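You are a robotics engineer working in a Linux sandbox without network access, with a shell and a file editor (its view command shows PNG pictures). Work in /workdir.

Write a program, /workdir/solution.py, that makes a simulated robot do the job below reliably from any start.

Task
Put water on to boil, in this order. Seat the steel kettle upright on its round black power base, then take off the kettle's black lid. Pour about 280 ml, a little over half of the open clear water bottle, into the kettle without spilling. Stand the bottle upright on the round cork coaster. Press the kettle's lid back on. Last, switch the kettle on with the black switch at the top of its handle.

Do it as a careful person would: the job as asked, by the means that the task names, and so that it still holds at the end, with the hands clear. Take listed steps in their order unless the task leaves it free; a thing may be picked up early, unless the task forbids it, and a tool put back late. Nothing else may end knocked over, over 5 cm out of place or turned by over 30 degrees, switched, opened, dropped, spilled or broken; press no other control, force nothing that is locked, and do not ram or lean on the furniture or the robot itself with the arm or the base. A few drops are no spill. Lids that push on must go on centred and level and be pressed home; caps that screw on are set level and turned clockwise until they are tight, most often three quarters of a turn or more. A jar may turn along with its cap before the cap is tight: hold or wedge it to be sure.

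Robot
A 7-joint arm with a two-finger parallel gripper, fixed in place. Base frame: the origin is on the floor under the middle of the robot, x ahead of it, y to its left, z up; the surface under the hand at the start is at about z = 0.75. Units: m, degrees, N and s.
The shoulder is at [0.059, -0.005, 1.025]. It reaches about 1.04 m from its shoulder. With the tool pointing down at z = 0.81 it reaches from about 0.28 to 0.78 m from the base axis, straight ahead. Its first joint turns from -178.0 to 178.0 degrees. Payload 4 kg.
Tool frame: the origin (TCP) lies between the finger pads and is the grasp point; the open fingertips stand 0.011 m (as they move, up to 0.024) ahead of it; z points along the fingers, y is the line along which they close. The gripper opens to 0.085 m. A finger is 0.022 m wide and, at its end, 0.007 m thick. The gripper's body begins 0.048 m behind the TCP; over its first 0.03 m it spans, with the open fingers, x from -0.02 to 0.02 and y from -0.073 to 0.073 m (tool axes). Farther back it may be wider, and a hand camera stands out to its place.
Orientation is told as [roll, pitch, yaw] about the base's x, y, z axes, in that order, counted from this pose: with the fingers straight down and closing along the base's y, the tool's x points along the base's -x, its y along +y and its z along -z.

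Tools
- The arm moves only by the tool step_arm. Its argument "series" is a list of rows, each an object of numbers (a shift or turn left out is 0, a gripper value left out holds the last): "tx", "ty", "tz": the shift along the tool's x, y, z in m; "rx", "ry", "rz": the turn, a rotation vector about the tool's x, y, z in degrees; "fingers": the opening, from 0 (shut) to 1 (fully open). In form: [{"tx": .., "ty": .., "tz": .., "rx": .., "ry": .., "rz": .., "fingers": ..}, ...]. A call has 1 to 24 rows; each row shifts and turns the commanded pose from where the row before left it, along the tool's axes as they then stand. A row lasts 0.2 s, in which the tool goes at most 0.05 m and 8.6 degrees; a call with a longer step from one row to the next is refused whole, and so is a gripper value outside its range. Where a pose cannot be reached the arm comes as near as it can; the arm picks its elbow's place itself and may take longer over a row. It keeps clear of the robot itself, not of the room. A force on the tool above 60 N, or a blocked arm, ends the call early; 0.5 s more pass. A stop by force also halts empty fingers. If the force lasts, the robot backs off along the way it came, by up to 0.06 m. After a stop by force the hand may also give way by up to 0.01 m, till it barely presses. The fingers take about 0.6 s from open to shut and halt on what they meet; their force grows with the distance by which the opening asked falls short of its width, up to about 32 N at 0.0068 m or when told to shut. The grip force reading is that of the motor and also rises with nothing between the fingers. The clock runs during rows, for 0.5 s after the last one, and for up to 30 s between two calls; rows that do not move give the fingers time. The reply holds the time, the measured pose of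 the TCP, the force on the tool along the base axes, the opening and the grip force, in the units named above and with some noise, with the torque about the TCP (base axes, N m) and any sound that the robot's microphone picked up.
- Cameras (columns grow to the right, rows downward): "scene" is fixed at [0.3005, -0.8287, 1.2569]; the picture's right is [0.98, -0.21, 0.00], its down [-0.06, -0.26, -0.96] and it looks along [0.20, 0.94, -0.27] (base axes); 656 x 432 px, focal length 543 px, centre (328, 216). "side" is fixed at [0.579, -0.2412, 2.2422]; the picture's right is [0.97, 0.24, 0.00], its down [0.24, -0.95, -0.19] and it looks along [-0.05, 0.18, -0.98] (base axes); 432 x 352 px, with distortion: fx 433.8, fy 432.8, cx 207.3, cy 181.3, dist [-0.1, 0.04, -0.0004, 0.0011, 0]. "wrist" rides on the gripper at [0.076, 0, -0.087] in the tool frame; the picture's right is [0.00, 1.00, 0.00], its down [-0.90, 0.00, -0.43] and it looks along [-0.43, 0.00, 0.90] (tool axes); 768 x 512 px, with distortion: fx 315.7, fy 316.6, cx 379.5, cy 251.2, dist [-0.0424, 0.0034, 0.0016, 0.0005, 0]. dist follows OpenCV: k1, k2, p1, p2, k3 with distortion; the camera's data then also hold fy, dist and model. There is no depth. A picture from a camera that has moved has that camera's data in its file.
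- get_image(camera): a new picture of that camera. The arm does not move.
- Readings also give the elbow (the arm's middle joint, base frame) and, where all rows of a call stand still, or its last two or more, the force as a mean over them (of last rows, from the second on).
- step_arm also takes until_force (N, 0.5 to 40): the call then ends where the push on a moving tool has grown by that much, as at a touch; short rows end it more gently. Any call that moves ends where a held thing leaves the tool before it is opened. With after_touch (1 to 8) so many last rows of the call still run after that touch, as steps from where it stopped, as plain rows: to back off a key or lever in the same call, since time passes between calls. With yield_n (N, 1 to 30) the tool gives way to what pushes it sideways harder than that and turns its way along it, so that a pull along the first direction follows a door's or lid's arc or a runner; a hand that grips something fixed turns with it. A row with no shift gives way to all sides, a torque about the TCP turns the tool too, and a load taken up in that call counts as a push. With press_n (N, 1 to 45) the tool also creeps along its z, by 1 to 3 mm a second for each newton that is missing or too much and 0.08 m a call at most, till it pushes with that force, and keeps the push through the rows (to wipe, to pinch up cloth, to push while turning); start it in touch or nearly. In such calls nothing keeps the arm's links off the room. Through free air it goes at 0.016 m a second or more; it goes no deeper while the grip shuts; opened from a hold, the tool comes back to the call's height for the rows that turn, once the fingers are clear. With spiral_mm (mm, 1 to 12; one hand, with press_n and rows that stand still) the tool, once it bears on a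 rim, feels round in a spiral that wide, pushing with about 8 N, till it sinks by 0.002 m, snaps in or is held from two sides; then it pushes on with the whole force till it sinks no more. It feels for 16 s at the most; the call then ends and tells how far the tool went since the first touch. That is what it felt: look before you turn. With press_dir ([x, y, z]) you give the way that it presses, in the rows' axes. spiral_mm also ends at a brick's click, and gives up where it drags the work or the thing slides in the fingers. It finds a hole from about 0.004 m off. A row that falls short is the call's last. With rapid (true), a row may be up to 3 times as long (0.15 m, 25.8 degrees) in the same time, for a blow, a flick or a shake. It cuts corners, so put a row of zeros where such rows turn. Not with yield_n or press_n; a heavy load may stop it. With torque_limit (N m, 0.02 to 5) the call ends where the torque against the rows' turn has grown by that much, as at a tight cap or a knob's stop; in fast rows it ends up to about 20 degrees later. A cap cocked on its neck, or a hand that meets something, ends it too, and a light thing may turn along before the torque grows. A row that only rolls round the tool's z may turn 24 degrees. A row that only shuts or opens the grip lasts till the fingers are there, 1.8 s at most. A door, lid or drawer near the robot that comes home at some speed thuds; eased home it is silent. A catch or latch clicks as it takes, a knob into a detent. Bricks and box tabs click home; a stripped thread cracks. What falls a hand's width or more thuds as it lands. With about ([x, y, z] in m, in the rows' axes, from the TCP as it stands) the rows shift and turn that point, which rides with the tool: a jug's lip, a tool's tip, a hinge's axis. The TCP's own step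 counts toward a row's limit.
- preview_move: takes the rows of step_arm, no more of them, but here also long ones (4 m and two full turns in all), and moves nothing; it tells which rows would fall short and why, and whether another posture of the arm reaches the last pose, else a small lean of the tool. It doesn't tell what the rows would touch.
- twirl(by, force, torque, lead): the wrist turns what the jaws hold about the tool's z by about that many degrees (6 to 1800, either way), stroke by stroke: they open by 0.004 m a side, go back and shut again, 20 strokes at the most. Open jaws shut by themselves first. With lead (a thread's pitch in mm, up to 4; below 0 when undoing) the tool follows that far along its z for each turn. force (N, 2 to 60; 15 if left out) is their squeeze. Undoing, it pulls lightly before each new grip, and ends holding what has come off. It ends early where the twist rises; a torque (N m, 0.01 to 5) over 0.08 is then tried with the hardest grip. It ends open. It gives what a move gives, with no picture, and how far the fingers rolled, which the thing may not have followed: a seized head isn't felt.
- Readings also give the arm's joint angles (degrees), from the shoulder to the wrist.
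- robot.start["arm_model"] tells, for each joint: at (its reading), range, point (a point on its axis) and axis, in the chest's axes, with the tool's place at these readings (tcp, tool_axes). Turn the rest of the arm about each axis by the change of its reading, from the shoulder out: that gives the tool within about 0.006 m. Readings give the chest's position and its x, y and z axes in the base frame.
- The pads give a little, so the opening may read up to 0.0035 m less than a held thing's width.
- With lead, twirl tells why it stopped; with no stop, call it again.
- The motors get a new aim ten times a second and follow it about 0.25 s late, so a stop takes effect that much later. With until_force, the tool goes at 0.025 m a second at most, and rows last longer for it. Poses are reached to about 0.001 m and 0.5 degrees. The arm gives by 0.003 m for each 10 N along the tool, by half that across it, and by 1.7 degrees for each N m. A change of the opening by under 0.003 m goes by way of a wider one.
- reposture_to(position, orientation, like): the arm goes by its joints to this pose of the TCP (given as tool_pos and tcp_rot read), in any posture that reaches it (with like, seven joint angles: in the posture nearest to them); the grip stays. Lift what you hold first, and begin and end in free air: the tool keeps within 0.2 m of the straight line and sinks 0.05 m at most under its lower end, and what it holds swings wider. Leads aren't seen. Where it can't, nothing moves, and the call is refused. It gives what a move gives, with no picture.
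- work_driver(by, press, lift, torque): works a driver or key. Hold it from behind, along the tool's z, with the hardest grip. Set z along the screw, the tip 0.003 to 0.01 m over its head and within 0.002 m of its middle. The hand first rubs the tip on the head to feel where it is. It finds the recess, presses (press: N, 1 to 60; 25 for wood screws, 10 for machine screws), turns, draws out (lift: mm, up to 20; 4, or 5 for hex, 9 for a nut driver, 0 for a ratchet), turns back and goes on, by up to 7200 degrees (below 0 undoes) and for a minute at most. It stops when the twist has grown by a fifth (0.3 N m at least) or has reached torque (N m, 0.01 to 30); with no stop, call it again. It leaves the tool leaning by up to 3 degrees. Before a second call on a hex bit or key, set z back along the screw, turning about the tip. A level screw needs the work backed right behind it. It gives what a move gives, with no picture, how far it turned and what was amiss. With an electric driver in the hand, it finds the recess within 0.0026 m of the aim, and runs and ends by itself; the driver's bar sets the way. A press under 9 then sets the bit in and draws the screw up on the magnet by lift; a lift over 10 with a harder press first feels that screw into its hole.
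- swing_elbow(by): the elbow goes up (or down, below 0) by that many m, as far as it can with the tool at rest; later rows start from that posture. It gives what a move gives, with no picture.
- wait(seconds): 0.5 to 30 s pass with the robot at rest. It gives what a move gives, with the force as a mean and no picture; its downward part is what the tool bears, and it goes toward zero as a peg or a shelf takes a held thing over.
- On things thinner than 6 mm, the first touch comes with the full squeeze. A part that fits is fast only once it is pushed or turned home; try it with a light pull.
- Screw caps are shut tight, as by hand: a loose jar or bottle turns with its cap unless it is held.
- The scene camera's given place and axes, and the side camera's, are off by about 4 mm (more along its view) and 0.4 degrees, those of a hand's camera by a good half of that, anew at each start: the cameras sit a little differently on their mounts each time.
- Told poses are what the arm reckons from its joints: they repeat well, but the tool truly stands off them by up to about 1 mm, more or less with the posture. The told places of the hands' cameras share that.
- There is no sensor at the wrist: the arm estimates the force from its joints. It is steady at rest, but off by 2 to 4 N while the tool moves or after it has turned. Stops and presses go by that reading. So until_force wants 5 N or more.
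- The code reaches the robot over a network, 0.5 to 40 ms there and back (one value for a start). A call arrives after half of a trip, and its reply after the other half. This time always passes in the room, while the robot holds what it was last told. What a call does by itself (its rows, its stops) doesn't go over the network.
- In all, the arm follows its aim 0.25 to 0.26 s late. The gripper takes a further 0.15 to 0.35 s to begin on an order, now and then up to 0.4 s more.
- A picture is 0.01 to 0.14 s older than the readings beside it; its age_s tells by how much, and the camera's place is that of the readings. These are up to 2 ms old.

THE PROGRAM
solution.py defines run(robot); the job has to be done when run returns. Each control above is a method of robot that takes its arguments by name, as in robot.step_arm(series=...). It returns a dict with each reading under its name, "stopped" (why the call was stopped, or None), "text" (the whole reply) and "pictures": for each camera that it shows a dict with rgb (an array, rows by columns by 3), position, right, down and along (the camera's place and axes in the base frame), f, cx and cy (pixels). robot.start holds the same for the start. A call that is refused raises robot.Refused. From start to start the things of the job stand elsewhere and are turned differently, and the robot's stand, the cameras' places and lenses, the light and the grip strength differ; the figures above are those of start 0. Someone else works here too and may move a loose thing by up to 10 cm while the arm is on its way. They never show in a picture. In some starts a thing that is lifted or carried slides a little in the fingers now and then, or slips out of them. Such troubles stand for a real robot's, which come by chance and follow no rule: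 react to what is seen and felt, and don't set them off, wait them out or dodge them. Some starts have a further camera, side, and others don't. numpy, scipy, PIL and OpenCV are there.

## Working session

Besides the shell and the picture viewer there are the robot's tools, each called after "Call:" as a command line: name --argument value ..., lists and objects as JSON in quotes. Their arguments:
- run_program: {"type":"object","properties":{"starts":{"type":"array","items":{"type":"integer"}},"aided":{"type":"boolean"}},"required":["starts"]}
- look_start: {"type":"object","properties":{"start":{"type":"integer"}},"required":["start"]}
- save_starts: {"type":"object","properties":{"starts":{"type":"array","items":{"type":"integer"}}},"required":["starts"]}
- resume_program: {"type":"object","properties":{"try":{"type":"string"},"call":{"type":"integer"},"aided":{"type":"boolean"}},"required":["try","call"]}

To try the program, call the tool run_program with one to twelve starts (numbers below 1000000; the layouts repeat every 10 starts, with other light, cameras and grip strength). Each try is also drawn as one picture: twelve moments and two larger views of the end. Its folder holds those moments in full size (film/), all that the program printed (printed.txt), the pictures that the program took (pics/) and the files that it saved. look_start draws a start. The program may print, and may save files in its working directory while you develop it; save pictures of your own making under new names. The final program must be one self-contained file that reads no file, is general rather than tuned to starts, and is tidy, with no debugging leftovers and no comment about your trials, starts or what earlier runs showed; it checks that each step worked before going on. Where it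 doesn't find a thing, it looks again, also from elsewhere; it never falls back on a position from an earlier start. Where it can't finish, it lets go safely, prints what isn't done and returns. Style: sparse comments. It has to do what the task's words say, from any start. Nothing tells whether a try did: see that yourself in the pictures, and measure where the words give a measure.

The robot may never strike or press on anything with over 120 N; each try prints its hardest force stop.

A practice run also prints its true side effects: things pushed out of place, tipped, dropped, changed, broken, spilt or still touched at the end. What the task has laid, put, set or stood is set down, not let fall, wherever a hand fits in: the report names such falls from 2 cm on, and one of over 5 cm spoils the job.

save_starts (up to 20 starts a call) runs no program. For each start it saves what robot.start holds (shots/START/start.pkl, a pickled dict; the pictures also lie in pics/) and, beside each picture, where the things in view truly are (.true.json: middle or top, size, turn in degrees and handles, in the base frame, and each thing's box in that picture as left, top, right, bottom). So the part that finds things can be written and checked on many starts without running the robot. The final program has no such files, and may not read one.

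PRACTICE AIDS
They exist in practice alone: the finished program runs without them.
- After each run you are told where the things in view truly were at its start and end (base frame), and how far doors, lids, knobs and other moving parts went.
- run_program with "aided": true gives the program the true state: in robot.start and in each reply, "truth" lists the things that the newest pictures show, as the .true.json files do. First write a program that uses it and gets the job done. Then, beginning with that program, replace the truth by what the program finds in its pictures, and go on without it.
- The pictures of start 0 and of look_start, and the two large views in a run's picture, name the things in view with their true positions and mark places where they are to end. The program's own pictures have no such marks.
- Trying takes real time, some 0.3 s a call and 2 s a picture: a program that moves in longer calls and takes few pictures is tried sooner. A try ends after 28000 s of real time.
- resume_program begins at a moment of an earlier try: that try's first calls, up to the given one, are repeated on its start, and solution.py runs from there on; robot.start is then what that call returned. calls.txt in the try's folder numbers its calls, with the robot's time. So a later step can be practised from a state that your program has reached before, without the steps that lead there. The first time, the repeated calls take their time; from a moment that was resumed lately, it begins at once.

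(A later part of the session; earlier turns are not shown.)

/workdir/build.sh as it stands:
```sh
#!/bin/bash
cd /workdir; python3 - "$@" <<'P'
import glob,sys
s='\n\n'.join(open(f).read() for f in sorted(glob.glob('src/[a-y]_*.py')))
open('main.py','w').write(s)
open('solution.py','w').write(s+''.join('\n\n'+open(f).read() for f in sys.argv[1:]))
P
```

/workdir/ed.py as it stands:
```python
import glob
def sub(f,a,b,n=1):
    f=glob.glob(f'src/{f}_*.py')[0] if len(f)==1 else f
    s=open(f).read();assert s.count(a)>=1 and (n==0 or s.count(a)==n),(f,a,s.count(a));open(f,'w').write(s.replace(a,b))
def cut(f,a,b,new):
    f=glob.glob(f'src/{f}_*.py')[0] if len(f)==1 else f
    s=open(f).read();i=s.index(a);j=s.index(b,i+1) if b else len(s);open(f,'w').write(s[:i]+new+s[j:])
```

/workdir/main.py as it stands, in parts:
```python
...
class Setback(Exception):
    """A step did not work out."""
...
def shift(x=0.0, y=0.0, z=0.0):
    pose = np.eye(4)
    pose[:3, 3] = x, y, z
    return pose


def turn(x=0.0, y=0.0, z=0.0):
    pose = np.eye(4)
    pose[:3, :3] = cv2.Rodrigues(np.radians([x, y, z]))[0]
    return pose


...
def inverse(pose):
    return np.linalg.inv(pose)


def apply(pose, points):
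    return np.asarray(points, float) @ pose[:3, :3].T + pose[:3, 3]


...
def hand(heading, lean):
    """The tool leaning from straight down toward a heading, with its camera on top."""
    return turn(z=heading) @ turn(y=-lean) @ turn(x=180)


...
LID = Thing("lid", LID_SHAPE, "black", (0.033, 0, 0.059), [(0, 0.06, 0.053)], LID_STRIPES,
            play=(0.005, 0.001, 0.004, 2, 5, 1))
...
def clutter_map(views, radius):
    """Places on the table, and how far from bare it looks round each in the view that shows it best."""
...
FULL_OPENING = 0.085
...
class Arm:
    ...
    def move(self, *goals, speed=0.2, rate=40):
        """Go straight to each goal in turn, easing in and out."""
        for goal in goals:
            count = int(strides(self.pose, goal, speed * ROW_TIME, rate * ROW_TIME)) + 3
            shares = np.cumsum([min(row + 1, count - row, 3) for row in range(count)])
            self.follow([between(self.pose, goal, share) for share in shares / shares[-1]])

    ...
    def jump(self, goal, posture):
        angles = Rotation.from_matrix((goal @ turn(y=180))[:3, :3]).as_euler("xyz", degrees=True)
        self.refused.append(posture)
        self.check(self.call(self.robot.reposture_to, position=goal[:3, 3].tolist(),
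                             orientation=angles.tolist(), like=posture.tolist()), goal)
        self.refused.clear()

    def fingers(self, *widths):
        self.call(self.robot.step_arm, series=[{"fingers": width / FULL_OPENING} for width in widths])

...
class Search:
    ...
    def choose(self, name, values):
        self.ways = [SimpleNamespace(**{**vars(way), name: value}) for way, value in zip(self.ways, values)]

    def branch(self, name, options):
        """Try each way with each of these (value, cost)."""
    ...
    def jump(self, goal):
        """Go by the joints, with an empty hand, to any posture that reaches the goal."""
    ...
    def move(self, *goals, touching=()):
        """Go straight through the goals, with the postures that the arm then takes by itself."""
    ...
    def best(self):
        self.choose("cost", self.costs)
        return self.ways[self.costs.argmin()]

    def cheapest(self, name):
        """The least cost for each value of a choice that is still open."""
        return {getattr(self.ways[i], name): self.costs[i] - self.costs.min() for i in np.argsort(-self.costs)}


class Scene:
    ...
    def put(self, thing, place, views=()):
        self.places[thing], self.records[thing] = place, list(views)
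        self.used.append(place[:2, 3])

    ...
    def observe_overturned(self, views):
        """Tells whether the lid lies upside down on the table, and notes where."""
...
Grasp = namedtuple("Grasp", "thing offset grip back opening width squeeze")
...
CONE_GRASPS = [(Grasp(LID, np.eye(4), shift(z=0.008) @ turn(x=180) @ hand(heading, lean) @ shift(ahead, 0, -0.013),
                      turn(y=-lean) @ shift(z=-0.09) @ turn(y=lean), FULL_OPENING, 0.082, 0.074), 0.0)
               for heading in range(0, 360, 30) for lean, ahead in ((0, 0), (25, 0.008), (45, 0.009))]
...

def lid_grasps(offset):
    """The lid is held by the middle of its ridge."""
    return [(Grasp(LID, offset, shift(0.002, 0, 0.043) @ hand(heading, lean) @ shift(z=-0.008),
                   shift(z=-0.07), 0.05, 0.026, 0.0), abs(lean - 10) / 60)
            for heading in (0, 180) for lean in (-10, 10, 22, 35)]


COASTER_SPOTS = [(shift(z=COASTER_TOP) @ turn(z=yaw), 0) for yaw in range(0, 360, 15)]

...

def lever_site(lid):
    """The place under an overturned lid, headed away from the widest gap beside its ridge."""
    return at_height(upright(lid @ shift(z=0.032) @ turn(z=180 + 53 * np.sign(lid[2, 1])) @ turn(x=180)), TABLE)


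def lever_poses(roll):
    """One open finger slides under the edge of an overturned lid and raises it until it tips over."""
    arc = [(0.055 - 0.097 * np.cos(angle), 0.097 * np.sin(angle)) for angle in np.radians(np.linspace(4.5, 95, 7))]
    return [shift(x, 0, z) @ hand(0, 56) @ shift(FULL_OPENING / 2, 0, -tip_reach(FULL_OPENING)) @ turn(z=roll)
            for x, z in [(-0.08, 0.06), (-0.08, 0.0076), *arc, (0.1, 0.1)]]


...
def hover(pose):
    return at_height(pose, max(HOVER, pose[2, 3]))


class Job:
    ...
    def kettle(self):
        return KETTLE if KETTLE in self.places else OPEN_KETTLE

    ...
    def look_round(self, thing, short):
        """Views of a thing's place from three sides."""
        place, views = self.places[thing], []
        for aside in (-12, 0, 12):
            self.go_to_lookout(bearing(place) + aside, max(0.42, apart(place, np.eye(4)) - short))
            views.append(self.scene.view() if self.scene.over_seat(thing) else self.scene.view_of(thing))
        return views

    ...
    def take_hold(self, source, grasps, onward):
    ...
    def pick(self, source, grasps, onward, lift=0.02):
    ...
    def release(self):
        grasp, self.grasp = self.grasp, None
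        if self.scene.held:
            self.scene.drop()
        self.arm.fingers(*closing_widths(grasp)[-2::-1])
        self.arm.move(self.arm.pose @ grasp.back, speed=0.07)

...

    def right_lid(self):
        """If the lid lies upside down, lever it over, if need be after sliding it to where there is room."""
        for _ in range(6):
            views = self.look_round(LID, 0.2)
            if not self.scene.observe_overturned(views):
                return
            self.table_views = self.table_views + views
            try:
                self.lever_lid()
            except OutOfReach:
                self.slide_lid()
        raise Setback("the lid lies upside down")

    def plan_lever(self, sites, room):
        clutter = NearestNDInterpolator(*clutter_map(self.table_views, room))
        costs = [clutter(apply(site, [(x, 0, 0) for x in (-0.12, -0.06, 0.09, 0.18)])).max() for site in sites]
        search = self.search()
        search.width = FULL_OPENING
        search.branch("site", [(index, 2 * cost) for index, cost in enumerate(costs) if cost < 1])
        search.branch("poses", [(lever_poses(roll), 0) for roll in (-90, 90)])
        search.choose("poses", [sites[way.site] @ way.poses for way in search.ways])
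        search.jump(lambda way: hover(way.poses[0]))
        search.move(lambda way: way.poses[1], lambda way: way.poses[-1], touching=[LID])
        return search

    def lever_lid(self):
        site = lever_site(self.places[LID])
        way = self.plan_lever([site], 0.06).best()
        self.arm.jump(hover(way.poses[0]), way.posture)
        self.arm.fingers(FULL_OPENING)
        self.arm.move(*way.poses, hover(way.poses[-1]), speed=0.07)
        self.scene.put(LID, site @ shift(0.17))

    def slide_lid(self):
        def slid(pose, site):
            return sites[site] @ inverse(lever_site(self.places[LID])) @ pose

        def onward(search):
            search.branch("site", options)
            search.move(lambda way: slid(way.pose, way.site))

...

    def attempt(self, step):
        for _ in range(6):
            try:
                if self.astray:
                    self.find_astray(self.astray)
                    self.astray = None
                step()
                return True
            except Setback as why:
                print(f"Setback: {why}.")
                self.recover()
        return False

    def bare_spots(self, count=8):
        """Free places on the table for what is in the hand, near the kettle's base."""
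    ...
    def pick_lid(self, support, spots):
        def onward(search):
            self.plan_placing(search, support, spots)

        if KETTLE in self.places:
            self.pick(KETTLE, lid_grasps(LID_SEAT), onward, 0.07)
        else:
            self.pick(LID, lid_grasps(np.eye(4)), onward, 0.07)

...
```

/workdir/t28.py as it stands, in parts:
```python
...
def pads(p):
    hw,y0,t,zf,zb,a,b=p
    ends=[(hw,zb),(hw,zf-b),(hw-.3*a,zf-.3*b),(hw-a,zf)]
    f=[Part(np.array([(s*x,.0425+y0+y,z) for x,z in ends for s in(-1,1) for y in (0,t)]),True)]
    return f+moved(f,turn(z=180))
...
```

```bash
cd /workdir && cat src/c_vision.py src/f_scene.py
```

```text
# ---- Seeing ----

class View:
    """A picture, its camera, and how much each pixel has of the tints that things are known by."""

    def __init__(self, picture):
        self.told = frame(picture["position"], [picture[axis] for axis in ("right", "down", "along")])
        self.pose = self.told
        self.focal = np.array([picture["f"], picture.get("fy", picture["f"])])
        self.centre = np.array([picture["cx"], picture["cy"]])
        self.dist = picture.get("dist", np.zeros(5))
        rgb = cv2.GaussianBlur(np.asarray(picture["rgb"], np.float32), (0, 0), 0.8)
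        self.rgb = rgb / self.table_colour(rgb)
        red, green, blue = self.rgb.transpose(2, 0, 1)
        self.grey = self.rgb.mean(2)
        self.tints = {"black": 1 - np.minimum(self.rgb.max(2), 1.1),
                      "cork": 2 * (red - green) / (self.grey + 0.1),
                      "blue": (blue - np.maximum(red, green)) / (self.grey + 0.3)}
        self.clear = np.ones(self.grey.shape, np.float32)

    @staticmethod
    def table_colour(rgb):
        pixels = rgb[::4, ::4].reshape(-1, 3)
        pale = pixels[pixels.min(1) >= 0.5 * pixels.max(1)]
        bright = pale.sum(1) >= 0.6 * np.percentile(pale.sum(1), 90)
        return np.median(pale[bright], axis=0)

    def flatten(self, points):
        local = (points - self.pose[:3, 3]) @ self.pose[:3, :3]
        return local[..., :2] / np.maximum(local[..., 2:], 0.004)

    def pixels(self, flat):
        k1, k2, p1, p2, k3 = self.dist
        x, y = flat[..., 0], flat[..., 1]
        r = np.minimum(x * x + y * y, 3.0)
        skew = np.stack([2 * p1 * x * y + p2 * (r + 2 * x * x), 2 * p2 * x * y + p1 * (r + 2 * y * y)], -1)
        gain = 1 + r * (k1 + r * (k2 + r * k3))
        return (flat * gain[..., None] + np.clip(skew, -0.1, 0.1)) * self.focal + self.centre

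    def project(self, points):
        return self.pixels(self.flatten(points))

    @staticmethod
    def sample(image, uv):
        return cv2.remap(image, uv.astype(np.float32), None, cv2.INTER_LINEAR)

    def at(self, pose):
        view = copy(self)
        view.pose = pose
        return view

    def without(self, shape):
        """The same view, with what this shape covers marked as not seen."""
        view = copy(self)
        view.clear = self.clear.copy()
        for part in shape:
            if self.faces(part):
                hull = cv2.convexHull(np.clip(self.project(part.points), -30000, 30000).astype(np.int32))
                cv2.fillConvexPoly(view.clear, hull, 0)
                cv2.polylines(view.clear, [hull], True, 0, 5)
        return view

    def shows_turn(self, thing, place):
        return not thing.marks or self.sample(self.clear, self.project(apply(place, thing.marks[:1]))).mean() > 0.4

    def faces(self, part):
        return (part.points.mean(0) - self.pose[:3, 3]) @ self.pose[:3, 2] > 0.005

    def outline(self, shape):
        """Points in space on a shape's outline, and the outward normals there in the picture."""
        polygons, points, normals, owners = [], [], [], []
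        for index, part in enumerate(shape):
            flat = self.flatten(part.points)
            order = cv2.convexHull(flat.astype(np.float32), returnPoints=False).ravel()
            corners, ends = flat[order], part.points[order]
            sides = np.roll(corners, -1, 0) - corners
            lengths = np.linalg.norm(sides, axis=1) + 1e-9
            outward = np.c_[sides[:, 1], -sides[:, 0]] / lengths[:, None]
            polygons.append((outward, (outward * corners).sum(1)))
            if part.edge:
                run = np.cumsum(lengths)
                at = np.linspace(0, run[-1], int(np.clip(run[-1] * self.focal[0] / 3, 4, 400)), endpoint=False)
                side = np.searchsorted(run, at, side="right")
                share = 1 - (run[side] - at) / lengths[side]
                points.append(ends[side] + (np.roll(ends, -1, 0) - ends)[side] * share[:, None])
                normals.append(outward[side])
                owners.append(np.full(len(at), index))
        points, normals, owners = np.vstack(points), np.vstack(normals), np.concatenate(owners)
        beside = self.flatten(points) + normals * 2 / self.focal
        keep = np.ones(len(points), bool)
        for index, (outward, offset) in enumerate(polygons):
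            covers = owners != index if shape[index].edge else owners < index
            keep &= ~(covers & (beside @ outward.T < offset).all(1))
        return points[keep], normals[keep]

    def edges(self, shape, tint, reach):
        """Pairs outline points with the nearest fall of the tint; also counts the points in sight."""
        points, normals = self.outline(shape)
        ahead = (points - self.pose[:3, 3]) @ self.pose[:3, 2] > 0.01
        points, normals = points[ahead], normals[ahead]
        if not len(points):
            return points, normals, normals, 0
        uv = self.project(points)
        span = np.clip(reach * self.focal[0] / np.linalg.norm(points - self.pose[:3, 3], axis=1), 2.5, 60)
        steps = np.arange(-np.ceil(span.max()) - 2, np.ceil(span.max()) + 3)
        line = uv[:, None] + steps[:, None] * normals[:, None]
        clear = ndimage.minimum_filter1d(self.sample(self.clear, line), 5, axis=1) > 0.99
        fall = -np.gradient(self.sample(self.tints[tint], line), axis=1) * clear
        peaks = fall * (fall >= ndimage.maximum_filter1d(fall, 3, axis=1)) * (np.abs(steps) <= span[:, None])
        best = (peaks * np.exp(-(steps / span[:, None]) ** 2))[:, 1:-1].argmax(1) + 1
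        rows = np.arange(len(best))
        before, top, after = (fall[rows, best + k] for k in (-1, 0, 1))
        offset = steps[best] + 0.5 * (after - before) / np.maximum(2 * top - before - after, 1e-6)
        in_sight = clear[:, len(steps) // 2]
        good = in_sight & (peaks[rows, best] > 0.04)
        return points[good], normals[good], (uv + normals * offset[:, None])[good], in_sight.sum()


Fit = namedtuple("Fit", "pose share count")


def fit(sights, pose, slack, reach=0.01, about=(0, 0, 0)):
    """Pull outlines onto edges; sights lists (view, shape, tint), all shapes sharing the pose.

    slack is how far the pose may be off: x, y, z and the turns about them, through the point about.
    Returns the pose, the share of the outline in sight that lies on an edge, and that many points.
    """
    slack = np.array(slack, float)
    free = np.flatnonzero(slack)
    pivot = shift(*about)
    views = [view for view, *_ in sights]

    def posed(values):
        full = np.zeros(6)
        full[free] = values * slack[free]
        return pose @ pivot @ shift(*full[:3]) @ turn(*full[3:]) @ inverse(pivot)

    values = np.zeros(len(free))
    for scale in (1, 1, 0.7, 0.5, 0.3, 0.2, 0.1, 0.1):
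        now = posed(values)
        found = [view.edges(moved(shape, now), tint, reach * scale) for view, shape, tint in sights]
        # An outline is good to a pixel, and to the 0.6 mm by which the shapes may be off.
        doubts = [np.hypot(1, 0.0006 * view.focal[0] / np.linalg.norm(points - view.pose[:3, 3], axis=1))
                  for view, (points, *_) in zip(views, found)]

        def misses(trial):
            change = posed(trial) @ inverse(now)
            return np.concatenate([((view.project(apply(change, points)) - uv) * normals).sum(1) / doubt
                                   for view, doubt, (points, normals, uv, _) in zip(views, doubts, found)])

        miss = misses(values)
        if len(miss) < 8:
            return Fit(now, 0.0, 0)
        slopes = np.stack([(misses(values + step) - miss) / 0.01 for step in 0.01 * np.eye(len(free))], 1)
        step = np.zeros(len(free))
        for _ in range(6):
            left = miss + slopes @ step
            weights = 0.2 / (1 + (left / max(0.7, 1.5 * np.median(np.abs(left)))) ** 2)
            weighted = slopes.T * weights
            step = -np.linalg.solve(weighted @ slopes + np.eye(len(free)), weighted @ miss + values)
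        values = values + step
    count = int((np.abs(misses(values)) < 1.35).sum())
    return Fit(posed(values), count / sum(entry[3] for entry in found), count)


# The values of a tint at which a pixel begins to count for it, and counts fully.
TINT_RANGE = {"black": (0.35, 0.6), "cork": (0.2, 0.5), "blue": (0.12, 0.35)}
WORKSPACE = ((0.1, 1.05), (-0.7, 0.7))


def plane_grid(bounds, cell, z):
    x, y = np.meshgrid(*(np.arange(low, high, cell) for low, high in bounds), indexing="ij")
    return np.stack([x, y, np.full_like(x, z)], -1)


def disc_scores(views, thing, grid, cell):
    """For each place: how much more of the tint the thing's disc has there than its surroundings."""
    _, inner, outer = thing.ring
    size = int((outer + 0.014) / cell)
    radius = cell * np.hypot(*np.mgrid[-size:size + 1, -size:size + 1])
    disc = (radius >= inner) & (radius <= outer)
    around = ((radius > outer + 0.003) & (radius < outer + 0.014)) | (radius < inner - 0.003)
    tinted, seen = np.zeros((2, *grid.shape[:2]))
    for view in views:
        uv = view.project(grid)
        clear = view.sample(view.clear, uv)
        tinted += clear * np.interp(view.sample(view.tints[thing.tint], uv), TINT_RANGE[thing.tint], (0, 1))
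        seen += clear

    def share(area, doubt):
        kernel = area / area.sum()
        return (cv2.filter2D(tinted, -1, kernel) + 0.05 * doubt) / (cv2.filter2D(seen, -1, kernel) + 0.05)

    return share(disc, 0) - share(around, 1)


def likeness(views, thing, pose):
    bounds = [(middle - 0.08, middle + 0.081) for middle in pose[:2, 3]]
    return disc_scores(views, thing, plane_grid(bounds, 0.002, pose[2, 3] + thing.ring[0]), 0.002)[38:43, 38:43].max()


def likely_turns(views, pose, marks):
    """The pose, also turned in the few ways that put its marks on the right shades."""
    if not marks:
        return [pose]
    points, weights = marks
    yaws = np.arange(-180, 180, 1.5)
    places = np.array([apply(pose @ turn(z=yaw), points) for yaw in yaws])
    score = np.zeros(len(yaws))
    for view in views:
        uv = view.project(places)
        clear = view.sample(view.clear, uv)
        light = np.log(np.clip(view.sample(view.grey, uv), 0.03, 0.8) + 0.1)
        score += (clear * (light - (clear * light).sum() / (clear.sum() + 1e-6))) @ weights
    score = ndimage.gaussian_filter1d(score, 2, mode="wrap")
    peaks = np.flatnonzero(score >= ndimage.maximum_filter1d(score, 13, mode="wrap"))
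    return [pose] + [pose @ turn(z=yaws[peak]) for peak in peaks[np.argsort(-score[peaks])][:4]]


def refine(views, thing, pose, slack=None, reach=0.008, about=(0, 0, 0)):
    """Fit a thing; unless a slack is given it is taken to stand, and a miss in height to be the camera's."""
    found = fit([(view, thing.shape, thing.tint) for view in views], pose, slack or thing.slack, reach, about)
    return found if slack else found._replace(pose=at_height(found.pose, pose[2, 3]))


def merit(found):
    return found.share * found.count


def surest(*fits):
    sure = [found for found in fits if found and found.share > 0.55 and found.count > 15]
    return max(sure, key=merit, default=None)


def seek(views, thing, near, radius):
    """The best fit of a thing that stands round a place, as high as that; None if nothing looks like it."""
    cell = 0.002
    bounds = [(middle - radius - 0.08, middle + radius + 0.08) for middle in near[:2, 3]]
    grid = plane_grid(bounds, cell, near[2, 3] + thing.ring[0])
    scores = disc_scores(views, thing, grid, cell)
    scores[np.linalg.norm(grid[..., :2] - near[:2, 3], axis=2) > radius] = -1
    best, best_mark = None, 0.0
    for _ in range(3):
        index = np.unravel_index(scores.argmax(), scores.shape)
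        score = scores[index]
        if score < max(0.25, best_mark):
            break
        scores[np.linalg.norm(grid - grid[index], axis=2) < 0.04] = -1
        pose = shift(*grid[index][:2], near[2, 3]) @ turn(z=yaw_of(near))
        found = surest(*(refine(views, thing, turned) for turned in likely_turns(views, pose, thing.marks)))
        if found and score * found.share > best_mark:
            best, best_mark = found, score * found.share
    return best


def water_level(view, bottle):
    """How high the greenish edge of the water stands on the far wall of the bottle; None if it does not show."""
    levels, angles = np.arange(0.04, 0.15, 0.0005), np.radians(np.linspace(-60, 60, 61))
    arc = WATER_RADIUS * np.c_[np.cos(angles), np.sin(angles), 0 * angles]
    colour = np.log(view.sample(view.rgb, view.project(apply(bottle, [arc + (0, 0, z) for z in levels]))) + 0.05)
    fall = np.median(ndimage.gaussian_filter(colour[..., 0] - colour[..., 1], (3, 2), order=(1, 0)), axis=1)
    level = levels[fall.argmax()]
    return level if fall.max() > max(0.004, 2 * fall[np.abs(levels - level) > 0.006].max()) else None


def clutter_map(views, radius):
    """Places on the table, and how far from bare it looks round each in the view that shows it best."""
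    cell = 0.004
    grid = plane_grid(WORKSPACE, cell, TABLE)
    disc = cv2.getStructuringElement(cv2.MORPH_ELLIPSE, (2 * int(radius / cell) + 1,) * 2)
    maps = []
    for view in views:
        uv = view.project(grid)
        colour = np.log(cv2.GaussianBlur(view.sample(view.rgb, uv), (0, 0), 1) + 0.05)
        light = colour.mean(2)
        uneven = 10 * np.hypot(*np.gradient(light)) + 2 * np.ptp(colour, axis=2) + np.abs(light) ** 2
        maps.append(cv2.dilate(np.where(view.sample(view.clear, uv) > 0.99, uneven, 9), disc))
    return grid[::7, ::7].reshape(-1, 3), np.min(maps, 0)[::7, ::7].ravel()
class Scene:
    """Where the things are, kept up to date with the cameras."""

    def __init__(self, robot, arm):
        self.robot, self.arm = robot, arm
        self.places, self.records, self.used = {}, {}, []
        self.held = self.grip = self.first_grip = self.lid_home = None
        self.errors = {camera: np.eye(4) for camera in robot.start["pictures"]}
        self.fixed = [camera for camera in self.errors if camera != "wrist"]
        self.newest = {camera: (arm.pose, View(picture)) for camera, picture in robot.start["pictures"].items()}

    def view(self, camera="wrist"):
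        if self.newest[camera][0] is not self.arm.pose:
            self.newest[camera] = self.arm.pose, View(self.robot.get_image(camera=camera)["pictures"][camera])
        view = self.newest[camera][1]
        own = moved(gripper_parts(self.arm.width), self.arm.pose) if camera == "wrist" else self.arm.shape()
        return view.at(view.told @ self.errors[camera]).without(own)

    def view_of(self, thing, camera="wrist"):
        """A view without the other things, where they may hide this one or be taken for it."""
        view = self.view(camera)
        if thing is LID and self.over_seat(LID):
            return self.without_mouth(view) if tilt_of(self.places[LID]) > 3 else view
        if self.held:
            self.places[self.held] = self.arm.pose @ inverse(self.grip)
        ranges = {other: np.linalg.norm(apply(place, (0, 0, other.ring[0])) - view.pose[:3, 3])
                  for other, place in self.places.items()}
        for other, place in self.places.items():
            if other is not thing and (other.tint == thing.tint or ranges[other] < ranges.get(thing, 0)):
                view = view.without(moved(other.shape, place))
        return view

    def without_mouth(self, view):
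        """A view without the open kettle's dark parts, against which its lid does not show."""
        return view.without(moved(DARK_SHAPE, self.places[OPEN_KETTLE]))

    def put(self, thing, place, views=()):
        self.places[thing], self.records[thing] = place, list(views)
        self.used.append(place[:2, 3])

    def take(self, thing, grip):
        self.held, self.grip, self.first_grip = thing, grip, grip
        if thing is LID and KETTLE in self.places:
            self.put(OPEN_KETTLE, self.places.pop(KETTLE))
            self.lid_home = self.seat(LID)
        self.observe_grip((0.001, 0.001, 0.002, 0, 0, 2 if thing.marks else 0))

    def drop(self):
        """Note that the held thing has left the fingers, and now rests on whatever was under it."""
        thing, self.held = self.held, None
        self.put(thing, at_height(upright(self.arm.pose @ inverse(self.grip)), TABLE))
        if self.over_seat(thing):
            self.put(thing, at_height(self.places[thing], self.seat(thing)[2, 3]))

    def seat(self, thing):
        support, height = SUPPORTS[thing]
        return shift(z=height) @ self.places[support]

    def over_seat(self, thing, within=0.05):
        return thing is not self.held and apart(self.places[thing], self.seat(thing)) < within

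    def observe(self, thing, radius=0.12):
        """Look for a thing where it was and round there; tells whether it was seen."""
        old, records = self.places.get(thing), self.records.get(thing, [])

        def spot(views):
            if old is None:
                return seek(views, thing, shift(0.55, 0, TABLE), 0.5)
            return surest(refine(views, thing, old), tilt_of(old) <= 3 and seek(views, thing, old, radius))

        views = [self.view_of(thing)]
        found = spot(views)
        if found and (old is None or strides(old, found.pose, 0.007, 8) < 1):
            views += records[:2]
            found = refine(views, thing, found.pose)
        else:
            views += [self.view_of(thing, camera) for camera in self.fixed]
            found = spot(views)
            if not found:
                return False
            # Without a good close view, only a plain change is believed.
            close = surest(refine(views[:1], thing, found.pose))
            if records and not (close and merit(close) > 30 and views[0].shows_turn(thing, old)):
                gain = likeness(views, thing, found.pose) - likeness(views, thing, old)
                if apart(old, found.pose) < 0.02 or gain < 0.1:
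                    return True
        self.put(thing, found.pose, views)
        return True

    def stance(self, thing, *guesses):
        """The pose of a thing in its latest views, without taking it to be upright."""
        views, slack, middle = self.records[thing], (0.01, 0.01, 0.01, 8, 8, 4), (0, 0, thing.ring[0])
        rough = [refine(views, thing, guess, slack, 0.015, middle).pose for guess in (self.places[thing], *guesses)]
        found = surest(*(refine(views, thing, pose, slack, about=middle) for pose in rough))
        if not found:
            raise Setback(f"the {thing.name} was not seen clearly")
        return found.pose

    def observe_askew(self, thing, views):
        """See how a thing rests on its seat."""
        level = self.places[thing]
        self.records[thing], guesses = views, likely_turns(views, level, thing.marks)
        if thing is LID:
            self.records[thing] = [self.without_mouth(view) for view in views]
            guesses = [level @ turn(z=side) @ COCKED @ turn(z=-side) for side in range(0, 360, 30)]
        pose = self.stance(thing, *guesses)
        if tilt_of(pose) <= 3 and abs(pose[2, 3] - level[2, 3]) < 0.005:
            pose = refine(views, thing, at_height(upright(pose), level[2, 3])).pose
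        self.put(thing, likely_turns(views, pose, thing.marks)[1] if thing is LID else pose, self.records[thing])

    def observe_overturned(self, views):
        """Tells whether the lid lies upside down on the table, and notes where."""
        near = at_height(upright(self.places[LID]), TABLE)
        found = seek(views, OVERTURNED_LID, near, 0.3)
        if not found or surest(seek(views, LID, near, 0.3), found) is not found:
            return False
        self.put(LID, likely_turns(views, found.pose, OVERTURNED_LID.marks)[1] @ OVERTURNED, views)
        return True

    def observe_grip(self, play=None):
        """See how the held thing sits in the fingers; tells whether it was seen there."""
        thing, wrist = self.held, [self.view_of(self.held)]

        def fitted(views, pose, reach):
            return refine(views, thing, pose, play or thing.play, reach, (inverse(pose) @ self.arm.pose)[:3, 3])

        def slid(angle=0, drop=0):
            return self.arm.pose @ turn(y=angle) @ inverse(self.grip) @ shift(z=-drop)

        found = surest(*(fitted(wrist, slid(), reach) for reach in (0.004, 0.012)))
        if not play and (not found or found.share < 0.75):
            slides = product(thing.play[4] * np.linspace(-12, 12, 15), np.arange(-0.01, 0.035, 0.01))
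            found = surest(found, *(fitted(wrist, slid(*slide), 0.012) for slide in slides))
        if not found:
            return False
        # The wrist camera does not see the kettle's foot, which swings widest in a slide.
        if thing is KETTLE and strides(found.pose @ self.first_grip, self.arm.pose, 0.007, 5) > 1:
            fixed = [self.view_of(thing, camera) for camera in self.fixed]
            found = fitted(wrist + fixed, fitted(fixed, found.pose, 0.02).pose, 0.008)
        self.grip = inverse(found.pose) @ self.arm.pose
        return True

    def calibrate(self, first):
        """Find how the cameras sit on their mounts, from the first pictures and the newest wrist picture."""
        origin = np.eye(4)

        def sight(view, shape, tint):
            return view.at(origin), moved(shape, inverse(view.told)), tint

        def things_in(view):
            return [sight(view, moved(thing.shape, place), thing.tint) for thing, place in self.places.items()]

        pair = [first["wrist"], self.newest["wrist"]]
        pads = [sight(view, moved(pad_faces(FULL_OPENING), tool), "black") for tool, view in pair]
        views = [view.without(moved(gripper_parts(FULL_OPENING), tool)) for tool, view in pair]
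        sights = []
        for _ in range(4):
            self.errors["wrist"] = inverse(fit(pads + sights, origin, [0.002, 0.002, 0.004] + [0.25] * 3, 0.012).pose)
            views = [view.at(view.told @ self.errors["wrist"]) for view in views]
            for thing, place in self.places.items():
                self.places[thing], self.records[thing] = refine(views, thing, place, reach=0.012).pose, views
            sights = things_in(views[0]) + things_in(views[1])
        for camera in self.fixed:
            found = fit(things_in(first[camera][1]), origin, [0.005] * 3 + [0.4] * 3, 0.025)
            self.errors[camera] = inverse(found.pose)
```

```bash
cd /workdir && cp -r src src_bak7 && python3 - <<'P'
from ed import *
cut('g','    def right_lid(self):','    def attempt(self, step):','''    def right_lid(self):
        """If the lid lies upside down, lever it over, if need be after sliding it to where there is most room."""
        slid = False
        for _ in range(6):
            views = self.look_round(LID, 0.2)
            if not self.scene.observe_overturned(views):
                return
            self.table_views = self.table_views + views
            try:
                self.lever_lid(LEAST_ROOM if slid else 0.06)
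                slid = False
            except OutOfReach:
                self.slide_lid()
                slid = True
        raise Setback("the lid lies upside down")

    def plan_lever(self, sites, room):
        strips = [apply(site, [(x, 0, 0) for x in (-0.11, -0.06, 0.09, LID_FLIGHT)]) for site in sites]
        near, far = (NearestNDInterpolator(*clutter_map(self.table_views, radius))(np.reshape(strips, (-1, 4, 3)))
                     for radius in (room, 0.085))
        search = self.search()
        search.width = FULL_OPENING
        search.branch("site", [(site, np.minimum(far[site], 1.5).sum() + 20 * max(0, np.hypot(*strip[-1, :2]) - 0.68))
                               for site, strip in enumerate(strips) if near[site].max() < 1])
        search.branch("poses", [(lever_poses(roll), 0) for roll in (-90, 90)])
        search.choose("poses", [sites[way.site] @ way.poses for way in search.ways])
        search.jump(lambda way: hover(way.poses[0]))
        search.move(lambda way: way.poses[1], lambda way: way.poses[-1], touching=[LID])
        return search

    def lever_lid(self, room):
        site = lever_site(self.places[LID])
        way = self.plan_lever([site], room).best()
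        self.arm.jump(hover(way.poses[0]), way.posture)
        self.arm.fingers(FULL_OPENING)
        self.arm.move(*way.poses, hover(way.poses[-1]), speed=0.07)
        self.scene.put(LID, site @ shift(LID_FLIGHT))

    def slide_lid(self):
        def slid(pose, site):
            return sites[site] @ inverse(lever_site(self.places[LID])) @ pose

        def onward(search):
            search.branch("site", options)
            search.move(lambda way: slid(way.pose, way.site))

        here, sites = lever_site(self.places[LID]), [site for site, _ in self.bare_spots(20)]
        clutter = NearestNDInterpolator(*clutter_map(self.table_views, 0.06))
        options = [(site, cost + 2 * clutter(np.linspace(here, sites[site], 8)[:, :3, 3]).mean())
                   for site, cost in self.plan_lever(sites, LEAST_ROOM + 0.02).cheapest("site").items()]
        way = self.take_hold(LID, CONE_GRASPS, onward)
        self.arm.move(slid(self.arm.pose, way.site), speed=0.05, rate=25)
        self.scene.put(LID, slid(self.places[LID], way.site))
        self.release()
        self.arm.move(hover(self.arm.pose))

''')
sub('g','''def lever_site(lid):''','''# How far ahead a lid lands that is levered over, and the least bare table beside its way.
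LID_FLIGHT = 0.17
LEAST_ROOM = 0.025


def lever_site(lid):''')
cut('g','def lid_grasps(offset):','COASTER_SPOTS =','''def lid_grasps(offset, opening=0.05, cost=0):
    """The lid is held by the middle of its ridge."""
    return [(Grasp(LID, offset, shift(0.002, 0, 0.043) @ hand(heading, lean) @ shift(z=-0.008),
                   shift(z=-0.07), opening, 0.026, 0.0), cost + abs(lean - 10) / 60)
            for heading in (0, 180) for lean in (-10, 10, 22, 35)]


# A loose lid that is hard to get at is taken with the hand rolled aside; it then swings true between the pads.
LOOSE_LID_GRASPS = lid_grasps(np.eye(4)) + [
    option for roll in (-22, 22) for option in lid_grasps(shift(z=0.048) @ turn(x=roll) @ shift(z=-0.043), 0.044, 8)]

''')
sub('g','self.pick(LID, lid_grasps(np.eye(4)), onward, 0.07)','self.pick(LID, LOOSE_LID_GRASPS, onward, 0.07)')
P
cat > x2.py <<'P'
def _run(robot):
    global LOOSE_LID_GRASPS
    job = Job(robot); arm, sc = job.arm, job.scene
    for step in (job.survey, job.seat_kettle, job.open_kettle): job.attempt(step)
    every = LOOSE_LID_GRASPS
    for part in (every[8:16], every[16:]):
        LOOSE_LID_GRASPS = part
        print('laid', job.attempt(job.lay_lid_down))
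    LOOSE_LID_GRASPS = every[8:]
    print('closed', job.attempt(job.close_kettle))
_N = 300
P
./build.sh dbg.py x2.py; cat lg.sh
```

```text
#!/bin/bash
# lg.sh run [pattern]; Q=1 keeps joints
grep . runs/$1/log.txt | grep -v get_image | sed -E "s/\{'stopped in row.*//; s/stopped in row ([0-9]+): the force on the tool changed.*/TOUCH\1/; s/np.float64//g; s/array//g; s/ +/ /g; s/\[ /[/g; s/ \]/]/g; s/ yaw -0.0 tilt 0.0//; s/ tilt 0.0//; s/truetilt/tt/; s/observe/obs/; s/ True//; s/\{?.mean force.?: \[[^]]*\]//; s/'//g; s/\b0\././g" | ( [ -z "$Q" ] && sed -E 's/ q\[[^]]*\]//; s/posture: \([^)]*\)//' || cat ) | grep -E "${2:-.}" | cut -c1-${W:-150}
```

Call:
run_program --starts '[157,158,159]' --aided true

```text
start 157: the program ran to its end; ended at 659 s after 434 calls; force stops 0; side effects: none; picture: runs/046_start157/film.png
truly, at the start (base frame, m): steel kettle middle [0.47, 0.264, 0.839], turned 40.0 degrees; kettle base top [0.744, 0.02, 0.763], turned 99.0 degrees; water bottle middle [0.664, -0.299, 0.854], turned -86.0 degrees; coaster top [0.313, -0.086, 0.756], turned -166.0 degrees; kettle switch middle [0.521, 0.307, 0.93], turned to 0.0 degrees (shut 0.0, open 14.0); kettle lid middle [0.451, 0.248, 0.912], turned 40.0 degrees
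truly, at the end (base frame, m): steel kettle middle [0.76, -0.002, 0.852], turned -45.0 degrees; kettle base top [0.744, 0.02, 0.763], turned 99.0 degrees; water bottle middle [0.664, -0.299, 0.854], turned -86.0 degrees; coaster top [0.313, -0.086, 0.756], turned -166.0 degrees; kettle switch middle [0.807, -0.049, 0.943], turned to -0.0 degrees (shut 0.0, open 14.0); kettle lid middle [0.582, 0.084, 0.776], turned -64.0 degrees; kettle base middle [0.744, 0.02, 0.761], turned 176.0 degrees; bottle cap middle [0.59, -0.16, 0.757], turned -90.0 degrees; kettle cord middle [0.834, -0.011, 0.76]; coaster middle [0.313, -0.086, 0.753], turned -166.0 degrees
truly, parts that move: kettle switch turns from 0 (shut) to 14 (open) degrees: 0 at the start, 0 to 0 on the way, -0 at the end; cutlery drawer slides from 0 (shut) to 310 (open) mm: 0 at the start, 0 to 0 on the way, 0 at the end; sundries drawer slides from 0 (shut) to 310 (open) mm: 0 at the start, 0 to 0 on the way, 0 at the end

Setback: the lid has slid in the fingers.
Setback: the lid has slid in the fingers.
Setback: the lid has slid in the fingers.
Setback: the lid has slid in the fingers.
Setback: the lid has slid in the fingers.
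Setback: the lid has slid in the fingers.
closed False
END t 659.3 calls 434 switch -0.0

start 158: the program ran to its end; ended at 597 s after 453 calls; force stops 0; side effects: none; picture: runs/046_start158/film.png
truly, at the start (base frame, m): steel kettle middle [0.616, 0.09, 0.839], turned 149.0 degrees; kettle base top [0.806, -0.034, 0.763], turned 10.0 degrees; water bottle middle [0.541, -0.118, 0.854], turned -108.0 degrees; coaster top [0.353, -0.279, 0.756], turned 154.0 degrees; kettle switch middle [0.56, 0.124, 0.93], turned to 0.0 degrees (shut 0.0, open 14.0); kettle lid middle [0.638, 0.077, 0.912], turned 149.0 degrees
truly, at the end (base frame, m): steel kettle middle [0.78, -0.046, 0.852], turned -150.0 degrees; kettle base top [0.806, -0.034, 0.763], turned 10.0 degrees; water bottle middle [0.541, -0.118, 0.854], turned -108.0 degrees; coaster top [0.353, -0.279, 0.756], turned 154.0 degrees; kettle switch middle [0.723, -0.079, 0.943], turned to -0.0 degrees (shut 0.0, open 14.0); kettle lid middle [0.684, 0.075, 0.776], turned -152.0 degrees; kettle base middle [0.806, -0.034, 0.761], turned 87.0 degrees; white curtain middle [0.949, 0.036, 1.351], its own corners [[0.934, 0.387, 0.752], [1.019, -0.349, 0.751], [0.971, -0.262, 1.964], [0.929, 0.349, 1.965]], 5% lying open; kettle cord middle [0.916, -0.022, 0.76]; bottle cap middle [0.59, -0.26, 0.757], turned -90.0 degrees
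truly, parts that move: kettle switch turns from 0 (shut) to 14 (open) degrees: 0 at the start, 0 to 0 on the way, -0 at the end

Setback: the lid has slid in the fingers.
Setback: the lid has slid in the fingers.
Setback: the lid has slid in the fingers.
Setback: the lid has slid in the fingers.
Setback: the lid has slid in the fingers.
Setback: the lid has slid in the fingers.
closed False
END t 596.9 calls 453 switch -0.0

start 159: the program ran to its end; ended at 591 s after 445 calls; force stops 0; side effects: none; picture: runs/046_start159/film.png
truly, at the start (base frame, m): steel kettle middle [0.602, 0.217, 0.839], turned 93.0 degrees; kettle base top [0.754, -0.004, 0.763], turned 105.0 degrees; water bottle middle [0.75, -0.208, 0.854], turned -138.0 degrees; coaster top [0.301, -0.099, 0.756], turned -85.0 degrees; kettle switch middle [0.598, 0.283, 0.93], turned to 0.0 degrees (shut 0.0, open 14.0); kettle lid middle [0.603, 0.192, 0.912], turned 93.0 degrees; coaster middle [0.301, -0.099, 0.753], turned -85.0 degrees
truly, at the end (base frame, m): steel kettle middle [0.729, 0.001, 0.852], turned 165.0 degrees; water bottle middle [0.75, -0.208, 0.854], turned -138.0 degrees; coaster top [0.301, -0.099, 0.756], turned -85.0 degrees; kettle switch middle [0.665, 0.018, 0.943], turned to -0.0 degrees (shut 0.0, open 14.0); kettle lid middle [0.634, 0.189, 0.776], turned -158.0 degrees; kettle base middle [0.754, -0.004, 0.761], turned -178.0 degrees; kettle cord middle [0.821, 0.016, 0.765]; white tray middle [0.676, 0.479, 0.758], turned -88.0 degrees; face cloth middle [0.674, 0.492, 0.764], its own corners [[0.539, 0.446, 0.773], [0.541, 0.537, 0.773], [0.803, 0.536, 0.77], [0.8, 0.444, 0.767]], 36% lying open; white curtain middle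 [0.949, 0.136, 1.351], its own corners [[0.934, 0.487, 0.752], [1.019, -0.249, 0.751], [0.971, -0.163, 1.964], [0.929, 0.449, 1.965]], 5% lying open
truly, parts that move: kettle switch turns from 0 (shut) to 14 (open) degrees: 0 at the start, 0 to 0 on the way, -0 at the end; sundries drawer slides from 0 (shut) to 310 (open) mm: 0 at the start, 0 to 0 on the way, 0 at the end

Setback: the lid has slid in the fingers.
Setback: the lid has slid in the fingers.
Setback: the lid has slid in the fingers.
Setback: the lid has slid in the fingers.
Setback: the lid has slid in the fingers.
Setback: the lid has slid in the fingers.
closed False
END t 591.4 calls 445 switch -0.0
```

```bash
cd /workdir && ./lg.sh 046_start157 | awk '/== open_kettle/{f=1} f' | sed -n 52,100p
```

```text
 #97 t155.6 step6 p[.5771 .087 .8042] F[. .5 -.4] w0.0245/31 T[.577 .08 .776]/-55/0 
 grip lid False [1v .18/31 1v .27/46] slid [. . .] rot [. -. .] tilt 22.2 ERR [-4.9 -1.8 6.4] dyaw -3.3 tt 0
 #99 t158.2 step10 p[.5771 .0874 .8741] F[-.6 1.7 -2.9] w0.0245/31 T[.577 .08 .846]/-55/0 
 grip lid [1v .50/81 ..77.. 1v .04/8] slid [-4. -2.4 13.2] rot [10.7 2.1 .3] tilt 11.8 ERR [-.3 -1.6 -8.8] dyaw -3.2 tt 0
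 plan cost 1.63 of 77 cpu .1 {grasp: -0/35, height: .865, spot: [.436 . .75] yaw -60.0}
 #101 t161.6 step5 p[.564 .0833 .9274] F[-1. . -1.9] w0.0245/31 T[.569 .078 .899]/-55/12 
 #102 t162.7 step3 p[.5653 .0829 .9273] F[-1.1 .7 -1.5] w0.0245/31 T[.571 .077 .899]/-55/12 
 grip lid [1v .82/125 1v .82/126] slid [-4.7 -2.4 13.6] rot [11.1 2. .3] tilt .5 ERR [1.8 -1.1 -8.8] dyaw -3.2 tt 12
 #104 t165.0 step8 p[.4315 .0044 .9279] F[.2 .5 -1.2] w0.0245/30 T[.436 .0 .9]/-56/12 
 grip lid [1v .84/127 1v .84/127] slid [-4.5 -2.4 14.1] rot [11.2 2.1 .3] tilt .8 ERR [2.7 -2.1 -9.8] dyaw -3.5 tt 12
 #106 t167.0 step7 p[.4299 .0043 .8385] F[-.7 1.5 .5] w0.0245/30 T[.435 -.001 .81]/-57/12 
 grip lid [1v .84/128 1v .84/129] slid [-4.7 -2.4 13.6] rot [11.2 2.2 .4] tilt .3 ERR [1.9 -1.8 -8.7] dyaw -3.1 tt 12
 #108 t168.2 step3 p[.4307 .0049 .8282] F[-1.3 .1 .5] w0.0245/31 T[.435 -.001 .8]/-57/11 
 #109 t169.2 wait0 p[.4307 .005 .8284] F[-1.3 -.1 .5] w0.0245/31 T[.435 .0 .801]/-57/11 
 #110 t172.1 step18 p[.4303 .0055 .8106] F[. .3 .1] w0.0245/31 T[.435 .0 .782]/-57/11 TOUCH12
 #111 t173.1 wait0 p[.4303 .0055 .8106] F[-.3 .3 -.1] w0.0245/31 T[.435 .0 .782]/-57/11 
 #112 t174.2 step3 p[.4304 .0056 .8105] F[.2 .2 2.2] w0.0245/31 T[.435 .0 .782]/-57/11 
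 #113 t175.2 wait0 p[.4304 .0056 .8105] F[. -.1 2.1] w0.0245/31 T[.435 .0 .782]/-57/11 
 #114 t176.4 step3 p[.4305 .0057 .8105] F[.2 -.1 5.3] w0.0245/31 T[.435 .0 .782]/-57/11 
 #115 t177.4 wait0 p[.4306 .0057 .8105] F[.3 -.2 5.2] w0.0245/31 T[.435 .0 .782]/-57/11 
 !! kettle lid moved [.435 . .782] -> [.433 -.004 .776] tilt 0 yaw -59.0
 #116 t179.7 step6 p[.4305 .0059 .8103] F[.6 .4 -.7] w0.0445/0 T[.433 -.004 .776]/-59/0 
 #117 t181.9 step8 p[.4191 .048 .8635] F[1.6 -.3 -2.] w0.0445/0 T[.433 -.004 .776]/-59/0 
 obs lid [1v .94/113 ..7.. 1v .95/114] [.4309 -.0013 .75] yaw -59.4 ERR [-.9 .6 .] dyaw -.4 tt 0
 #119 t184.3 step8 p[.4193 .0487 1.0703] F[.8 .1 -1.3] w0.0445/0 T[.433 -.004 .776]/-59/0 
 obs lid [1v .93/65 ..7.. 2v .95/180] [.431 -.0015 .75] yaw -58.9 ERR [-.8 .4 .] dyaw .1 tt 0
laid
 plan cost .26 of 5 cpu .0 {}
 #121 t190.0 repo0 p[.4696 .0135 1.2001] F[.6 -.7 -1.2] w0.0445/0 T[.433 -.004 .776]/-59/0 
 plan cost 10.17 of 1235 cpu 1.4 {grasp: 180/10, , height: .865, spot: [.576 .084 .75] yaw -60.0}
 #123 t199.9 repo0 p[.4142 -.03 1.0701] F[3.2 -.1 -2.3] w0.0445/0 T[.433 -.004 .776]/-59/0 
 #124 t200.6 step1 p[.4143 -.0299 1.0701] F[3.1 -.1 -2.1] w0.0445/0 T[.433 -.004 .776]/-59/0 
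 obs lid [1v .99/90 ..7.. 3v .96/269] [.4308 -.0013 .75] yaw -59.0 ERR [-1. .6 .] dyaw .0 tt 0
 #126 t202.9 step8 p[.4133 -.0289 .8681] F[2.4 .4 -1.9] w0.0445/0 T[.433 -.004 .776]/-59/0 
 obs lid [1v .94/131 ..7.. 3v .94/286] [.4304 -.0009 .75] yaw -60.5 ERR [-1.4 1. .] dyaw -1.5 tt 0
 #128 t204.5 step4 p[.4175 -.0237 .8541] F[2.1 -.8 -1.2] w0.0445/0 T[.433 -.004 .776]/-59/0 
 #129 t206.2 step6 p[.4295 -.0048 .8053] F[3.1 -1.1 -1.5] w0.0445/0 T[.433 -.004 .776]/-59/0 
 #130 t208.5 step6 p[.43 -.0047 .8055] F[2.8 -1.3 -1.7] w0.0245/34 T[.435 -.003 .776]/-63/0 
 grip lid False [1v .13/15 1v .14/16] slid [. . .] rot [. . .] tilt 22.0 ERR [2.7 3.6 6.4] dyaw 2.1 tt 0
 #132 t210.9 step9 p[.43 -.0051 .8748] F[2.6 -.4 -3.8] w0.0245/33 T[.435 -.004 .845]/-63/0 
 grip lid [1v .24/29 ..77.. 1v .00/0] slid [13.1 1.7 -16.5] rot [-3.3 -33.9 -1.2] tilt 37.9 ERR [-5.3 6.8 15.3] dyaw -.1 tt 0
 plan cost 1.43 of 43 cpu .1 {grasp: 180/10, height: .865, spot: [.52 .168 .75] yaw -60.0}
 #134 t214.7 step7 p[.4505 -.0187 .8989] F[2.8 -.8 -3.2] w0.0245/32 T[.439 -.007 .875]/-63/38 
 #135 t216.0 step4 p[.4633 .0093 .9] F[4.4 -1.9 -2.9] w0.0245/32 T[.452 .021 .876]/-63/38 
 grip lid [1v .52/67 ..77.. 1v .52/76] slid [-4.7 2. 15.3] rot [-10.9 6.6 2.1] tilt 40.5 ERR [-5.7 4.6 -8.8] dyaw 8.6 tt 38
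 #137 t220.0 step8 p[.5295 .1545 .8995] F[3.1 -1.8 -3.7] w0.0245/33 T[.518 .166 .875]/-60/38 
 grip lid [1v .56/80 ..77.. 1v .06/12] slid [-6.2 1.2 12.3] rot [-13.7 9.1 4.6] tilt 43.5 ERR [-5.7 2.2 -5.9] dyaw 12.1 tt 38
 #139 t223.5 step8 p[.5199 .1713 .8382] F[2.6 -.5 -3.] w0.0245/33 T[.523 .167 .809]/-68/11 
 grip lid [1v .70/94 ..77.. 1v .00/0] slid [-5.1 -.1 10.6] rot [-15.5 6. 3.1] tilt 3.1 ERR [-1.1 -1.2 -6.] dyaw 6.4 tt 11
```

```bash
cd /workdir && python3 - <<'P'
from ed import *
cut('g','def lid_grasps(offset, opening','COASTER_SPOTS =','''def lid_grasps(offset):
    """The lid is held by the middle of its ridge."""
    return [(Grasp(LID, offset, shift(0.002, 0, 0.043) @ hand(heading, lean) @ shift(z=-0.008),
                   shift(z=-0.07), 0.05, 0.026, 0.0), abs(lean - 10) / 60)
            for heading in (0, 180) for lean in (-10, 10, 22, 35)]


# Rolled aside, the hand can fetch a lid that lies far out or close by the kettle.
ROLLED_LID_GRASPS = [(grasp._replace(grip=shift(z=0.048) @ turn(x=roll) @ shift(z=-0.043) @ grasp.grip, opening=0.044),
                      cost + 8) for grasp, cost in lid_grasps(np.eye(4)) for roll in (-22, 22)]

''')
sub('g','self.pick(LID, LOOSE_LID_GRASPS, onward, 0.07)','self.pick(LID, lid_grasps(np.eye(4)) + ([] if support else ROLLED_LID_GRASPS), onward, 0.07)')
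P
cat > x2.py <<'P'
def _run(robot):
    global ROLLED_LID_GRASPS
    job = Job(robot); arm, sc = job.arm, job.scene
    for step in (job.survey, job.seat_kettle, job.open_kettle): job.attempt(step)
    every = [(g, c - 20) for g, c in ROLLED_LID_GRASPS]
    for part in (every[:8], every[8:], every[:8][2::4]+every[:8][3::4], every[8:][2::4]+every[8:][3::4]):
        ROLLED_LID_GRASPS = part
        print('laid', job.attempt(job.lay_lid_down))
    print('closed', job.attempt(job.close_kettle))
_N = 300
P
./build.sh dbg.py x2.py
```

```text
(no output)
```

Call:
run_program --starts '[157,158]' --aided true

```text
start 157: the program ran to its end; ended at 390 s after 258 calls; force stops 0; side effects: none; picture: runs/047_start157/film.png
truly, at the start (base frame, m): steel kettle middle [0.47, 0.264, 0.839], turned 40.0 degrees; kettle base top [0.744, 0.02, 0.763], turned 99.0 degrees; water bottle middle [0.664, -0.299, 0.854], turned -86.0 degrees; coaster top [0.313, -0.086, 0.756], turned -166.0 degrees; kettle switch middle [0.521, 0.307, 0.93], turned to 0.0 degrees (shut 0.0, open 14.0); kettle lid middle [0.451, 0.248, 0.912], turned 40.0 degrees
truly, at the end (base frame, m): steel kettle middle [0.76, -0.002, 0.852], turned -45.0 degrees; water bottle middle [0.664, -0.299, 0.854], turned -86.0 degrees; coaster top [0.313, -0.086, 0.756], turned -166.0 degrees; kettle switch middle [0.807, -0.049, 0.943], turned to -0.0 degrees (shut 0.0, open 14.0); kettle lid middle [0.743, 0.016, 0.925], turned -46.0 degrees; kettle base middle [0.744, 0.02, 0.761], turned 176.0 degrees; kettle cord middle [0.834, -0.011, 0.76]; socket lead middle [0.975, -0.127, 0.865]; white curtain middle [0.949, 0.136, 1.351], its own corners [[0.934, 0.487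, 0.752], [1.019, -0.249, 0.751], [0.971, -0.163, 1.964], [0.929, 0.449, 1.965]], 5% lying open; bottle cap middle [0.59, -0.16, 0.757], turned -90.0 degrees
truly, parts that move: kettle switch turns from 0 (shut) to 14 (open) degrees: 0 at the start, 0 to 0 on the way, -0 at the end; cutlery drawer slides from 0 (shut) to 310 (open) mm: 0 at the start, 0 to 0 on the way, 0 at the end
laid True
laid True
laid True
laid True
closed True
END t 390.0 calls 258 switch -0.0

start 158: the program ran to its end; ended at 435 s after 299 calls; force stops 0; side effects: none; picture: runs/047_start158/film.png
truly, at the start (base frame, m): steel kettle middle [0.616, 0.09, 0.839], turned 149.0 degrees; kettle base top [0.806, -0.034, 0.763], turned 10.0 degrees; water bottle middle [0.541, -0.118, 0.854], turned -108.0 degrees; coaster top [0.353, -0.279, 0.756], turned 154.0 degrees; kettle switch middle [0.56, 0.124, 0.93], turned to 0.0 degrees (shut 0.0, open 14.0); kettle lid middle [0.638, 0.077, 0.912], turned 149.0 degrees
truly, at the end (base frame, m): steel kettle middle [0.78, -0.046, 0.852], turned -150.0 degrees; water bottle middle [0.541, -0.118, 0.854], turned -108.0 degrees; coaster top [0.353, -0.279, 0.756], turned 154.0 degrees; kettle switch middle [0.723, -0.08, 0.943], turned to -0.0 degrees (shut 0.0, open 14.0); kettle lid middle [0.802, -0.034, 0.925], turned -150.0 degrees; kettle base middle [0.806, -0.034, 0.761], turned 87.0 degrees; socket lead middle [0.975, -0.227, 0.865]; kettle cord middle [0.916, -0.022, 0.76]; white curtain middle [0.949, 0.036, 1.351], its own corners [[0.934, 0.387, 0.752], [1.019, -0.349, 0.751], [0.971, -0.262, 1.964], [0.929, 0.349, 1.965]], 5% lying open; bottle cap middle [0.59, -0.26, 0.757], turned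 -90.0 degrees
truly, parts that move: kettle switch turns from 0 (shut) to 14 (open) degrees: 0 at the start, 0 to 0 on the way, -0 at the end
Setback: the lid has left the fingers.
laid True
laid True
laid True
laid True
closed True
END t 434.5 calls 299 switch -0.0
```

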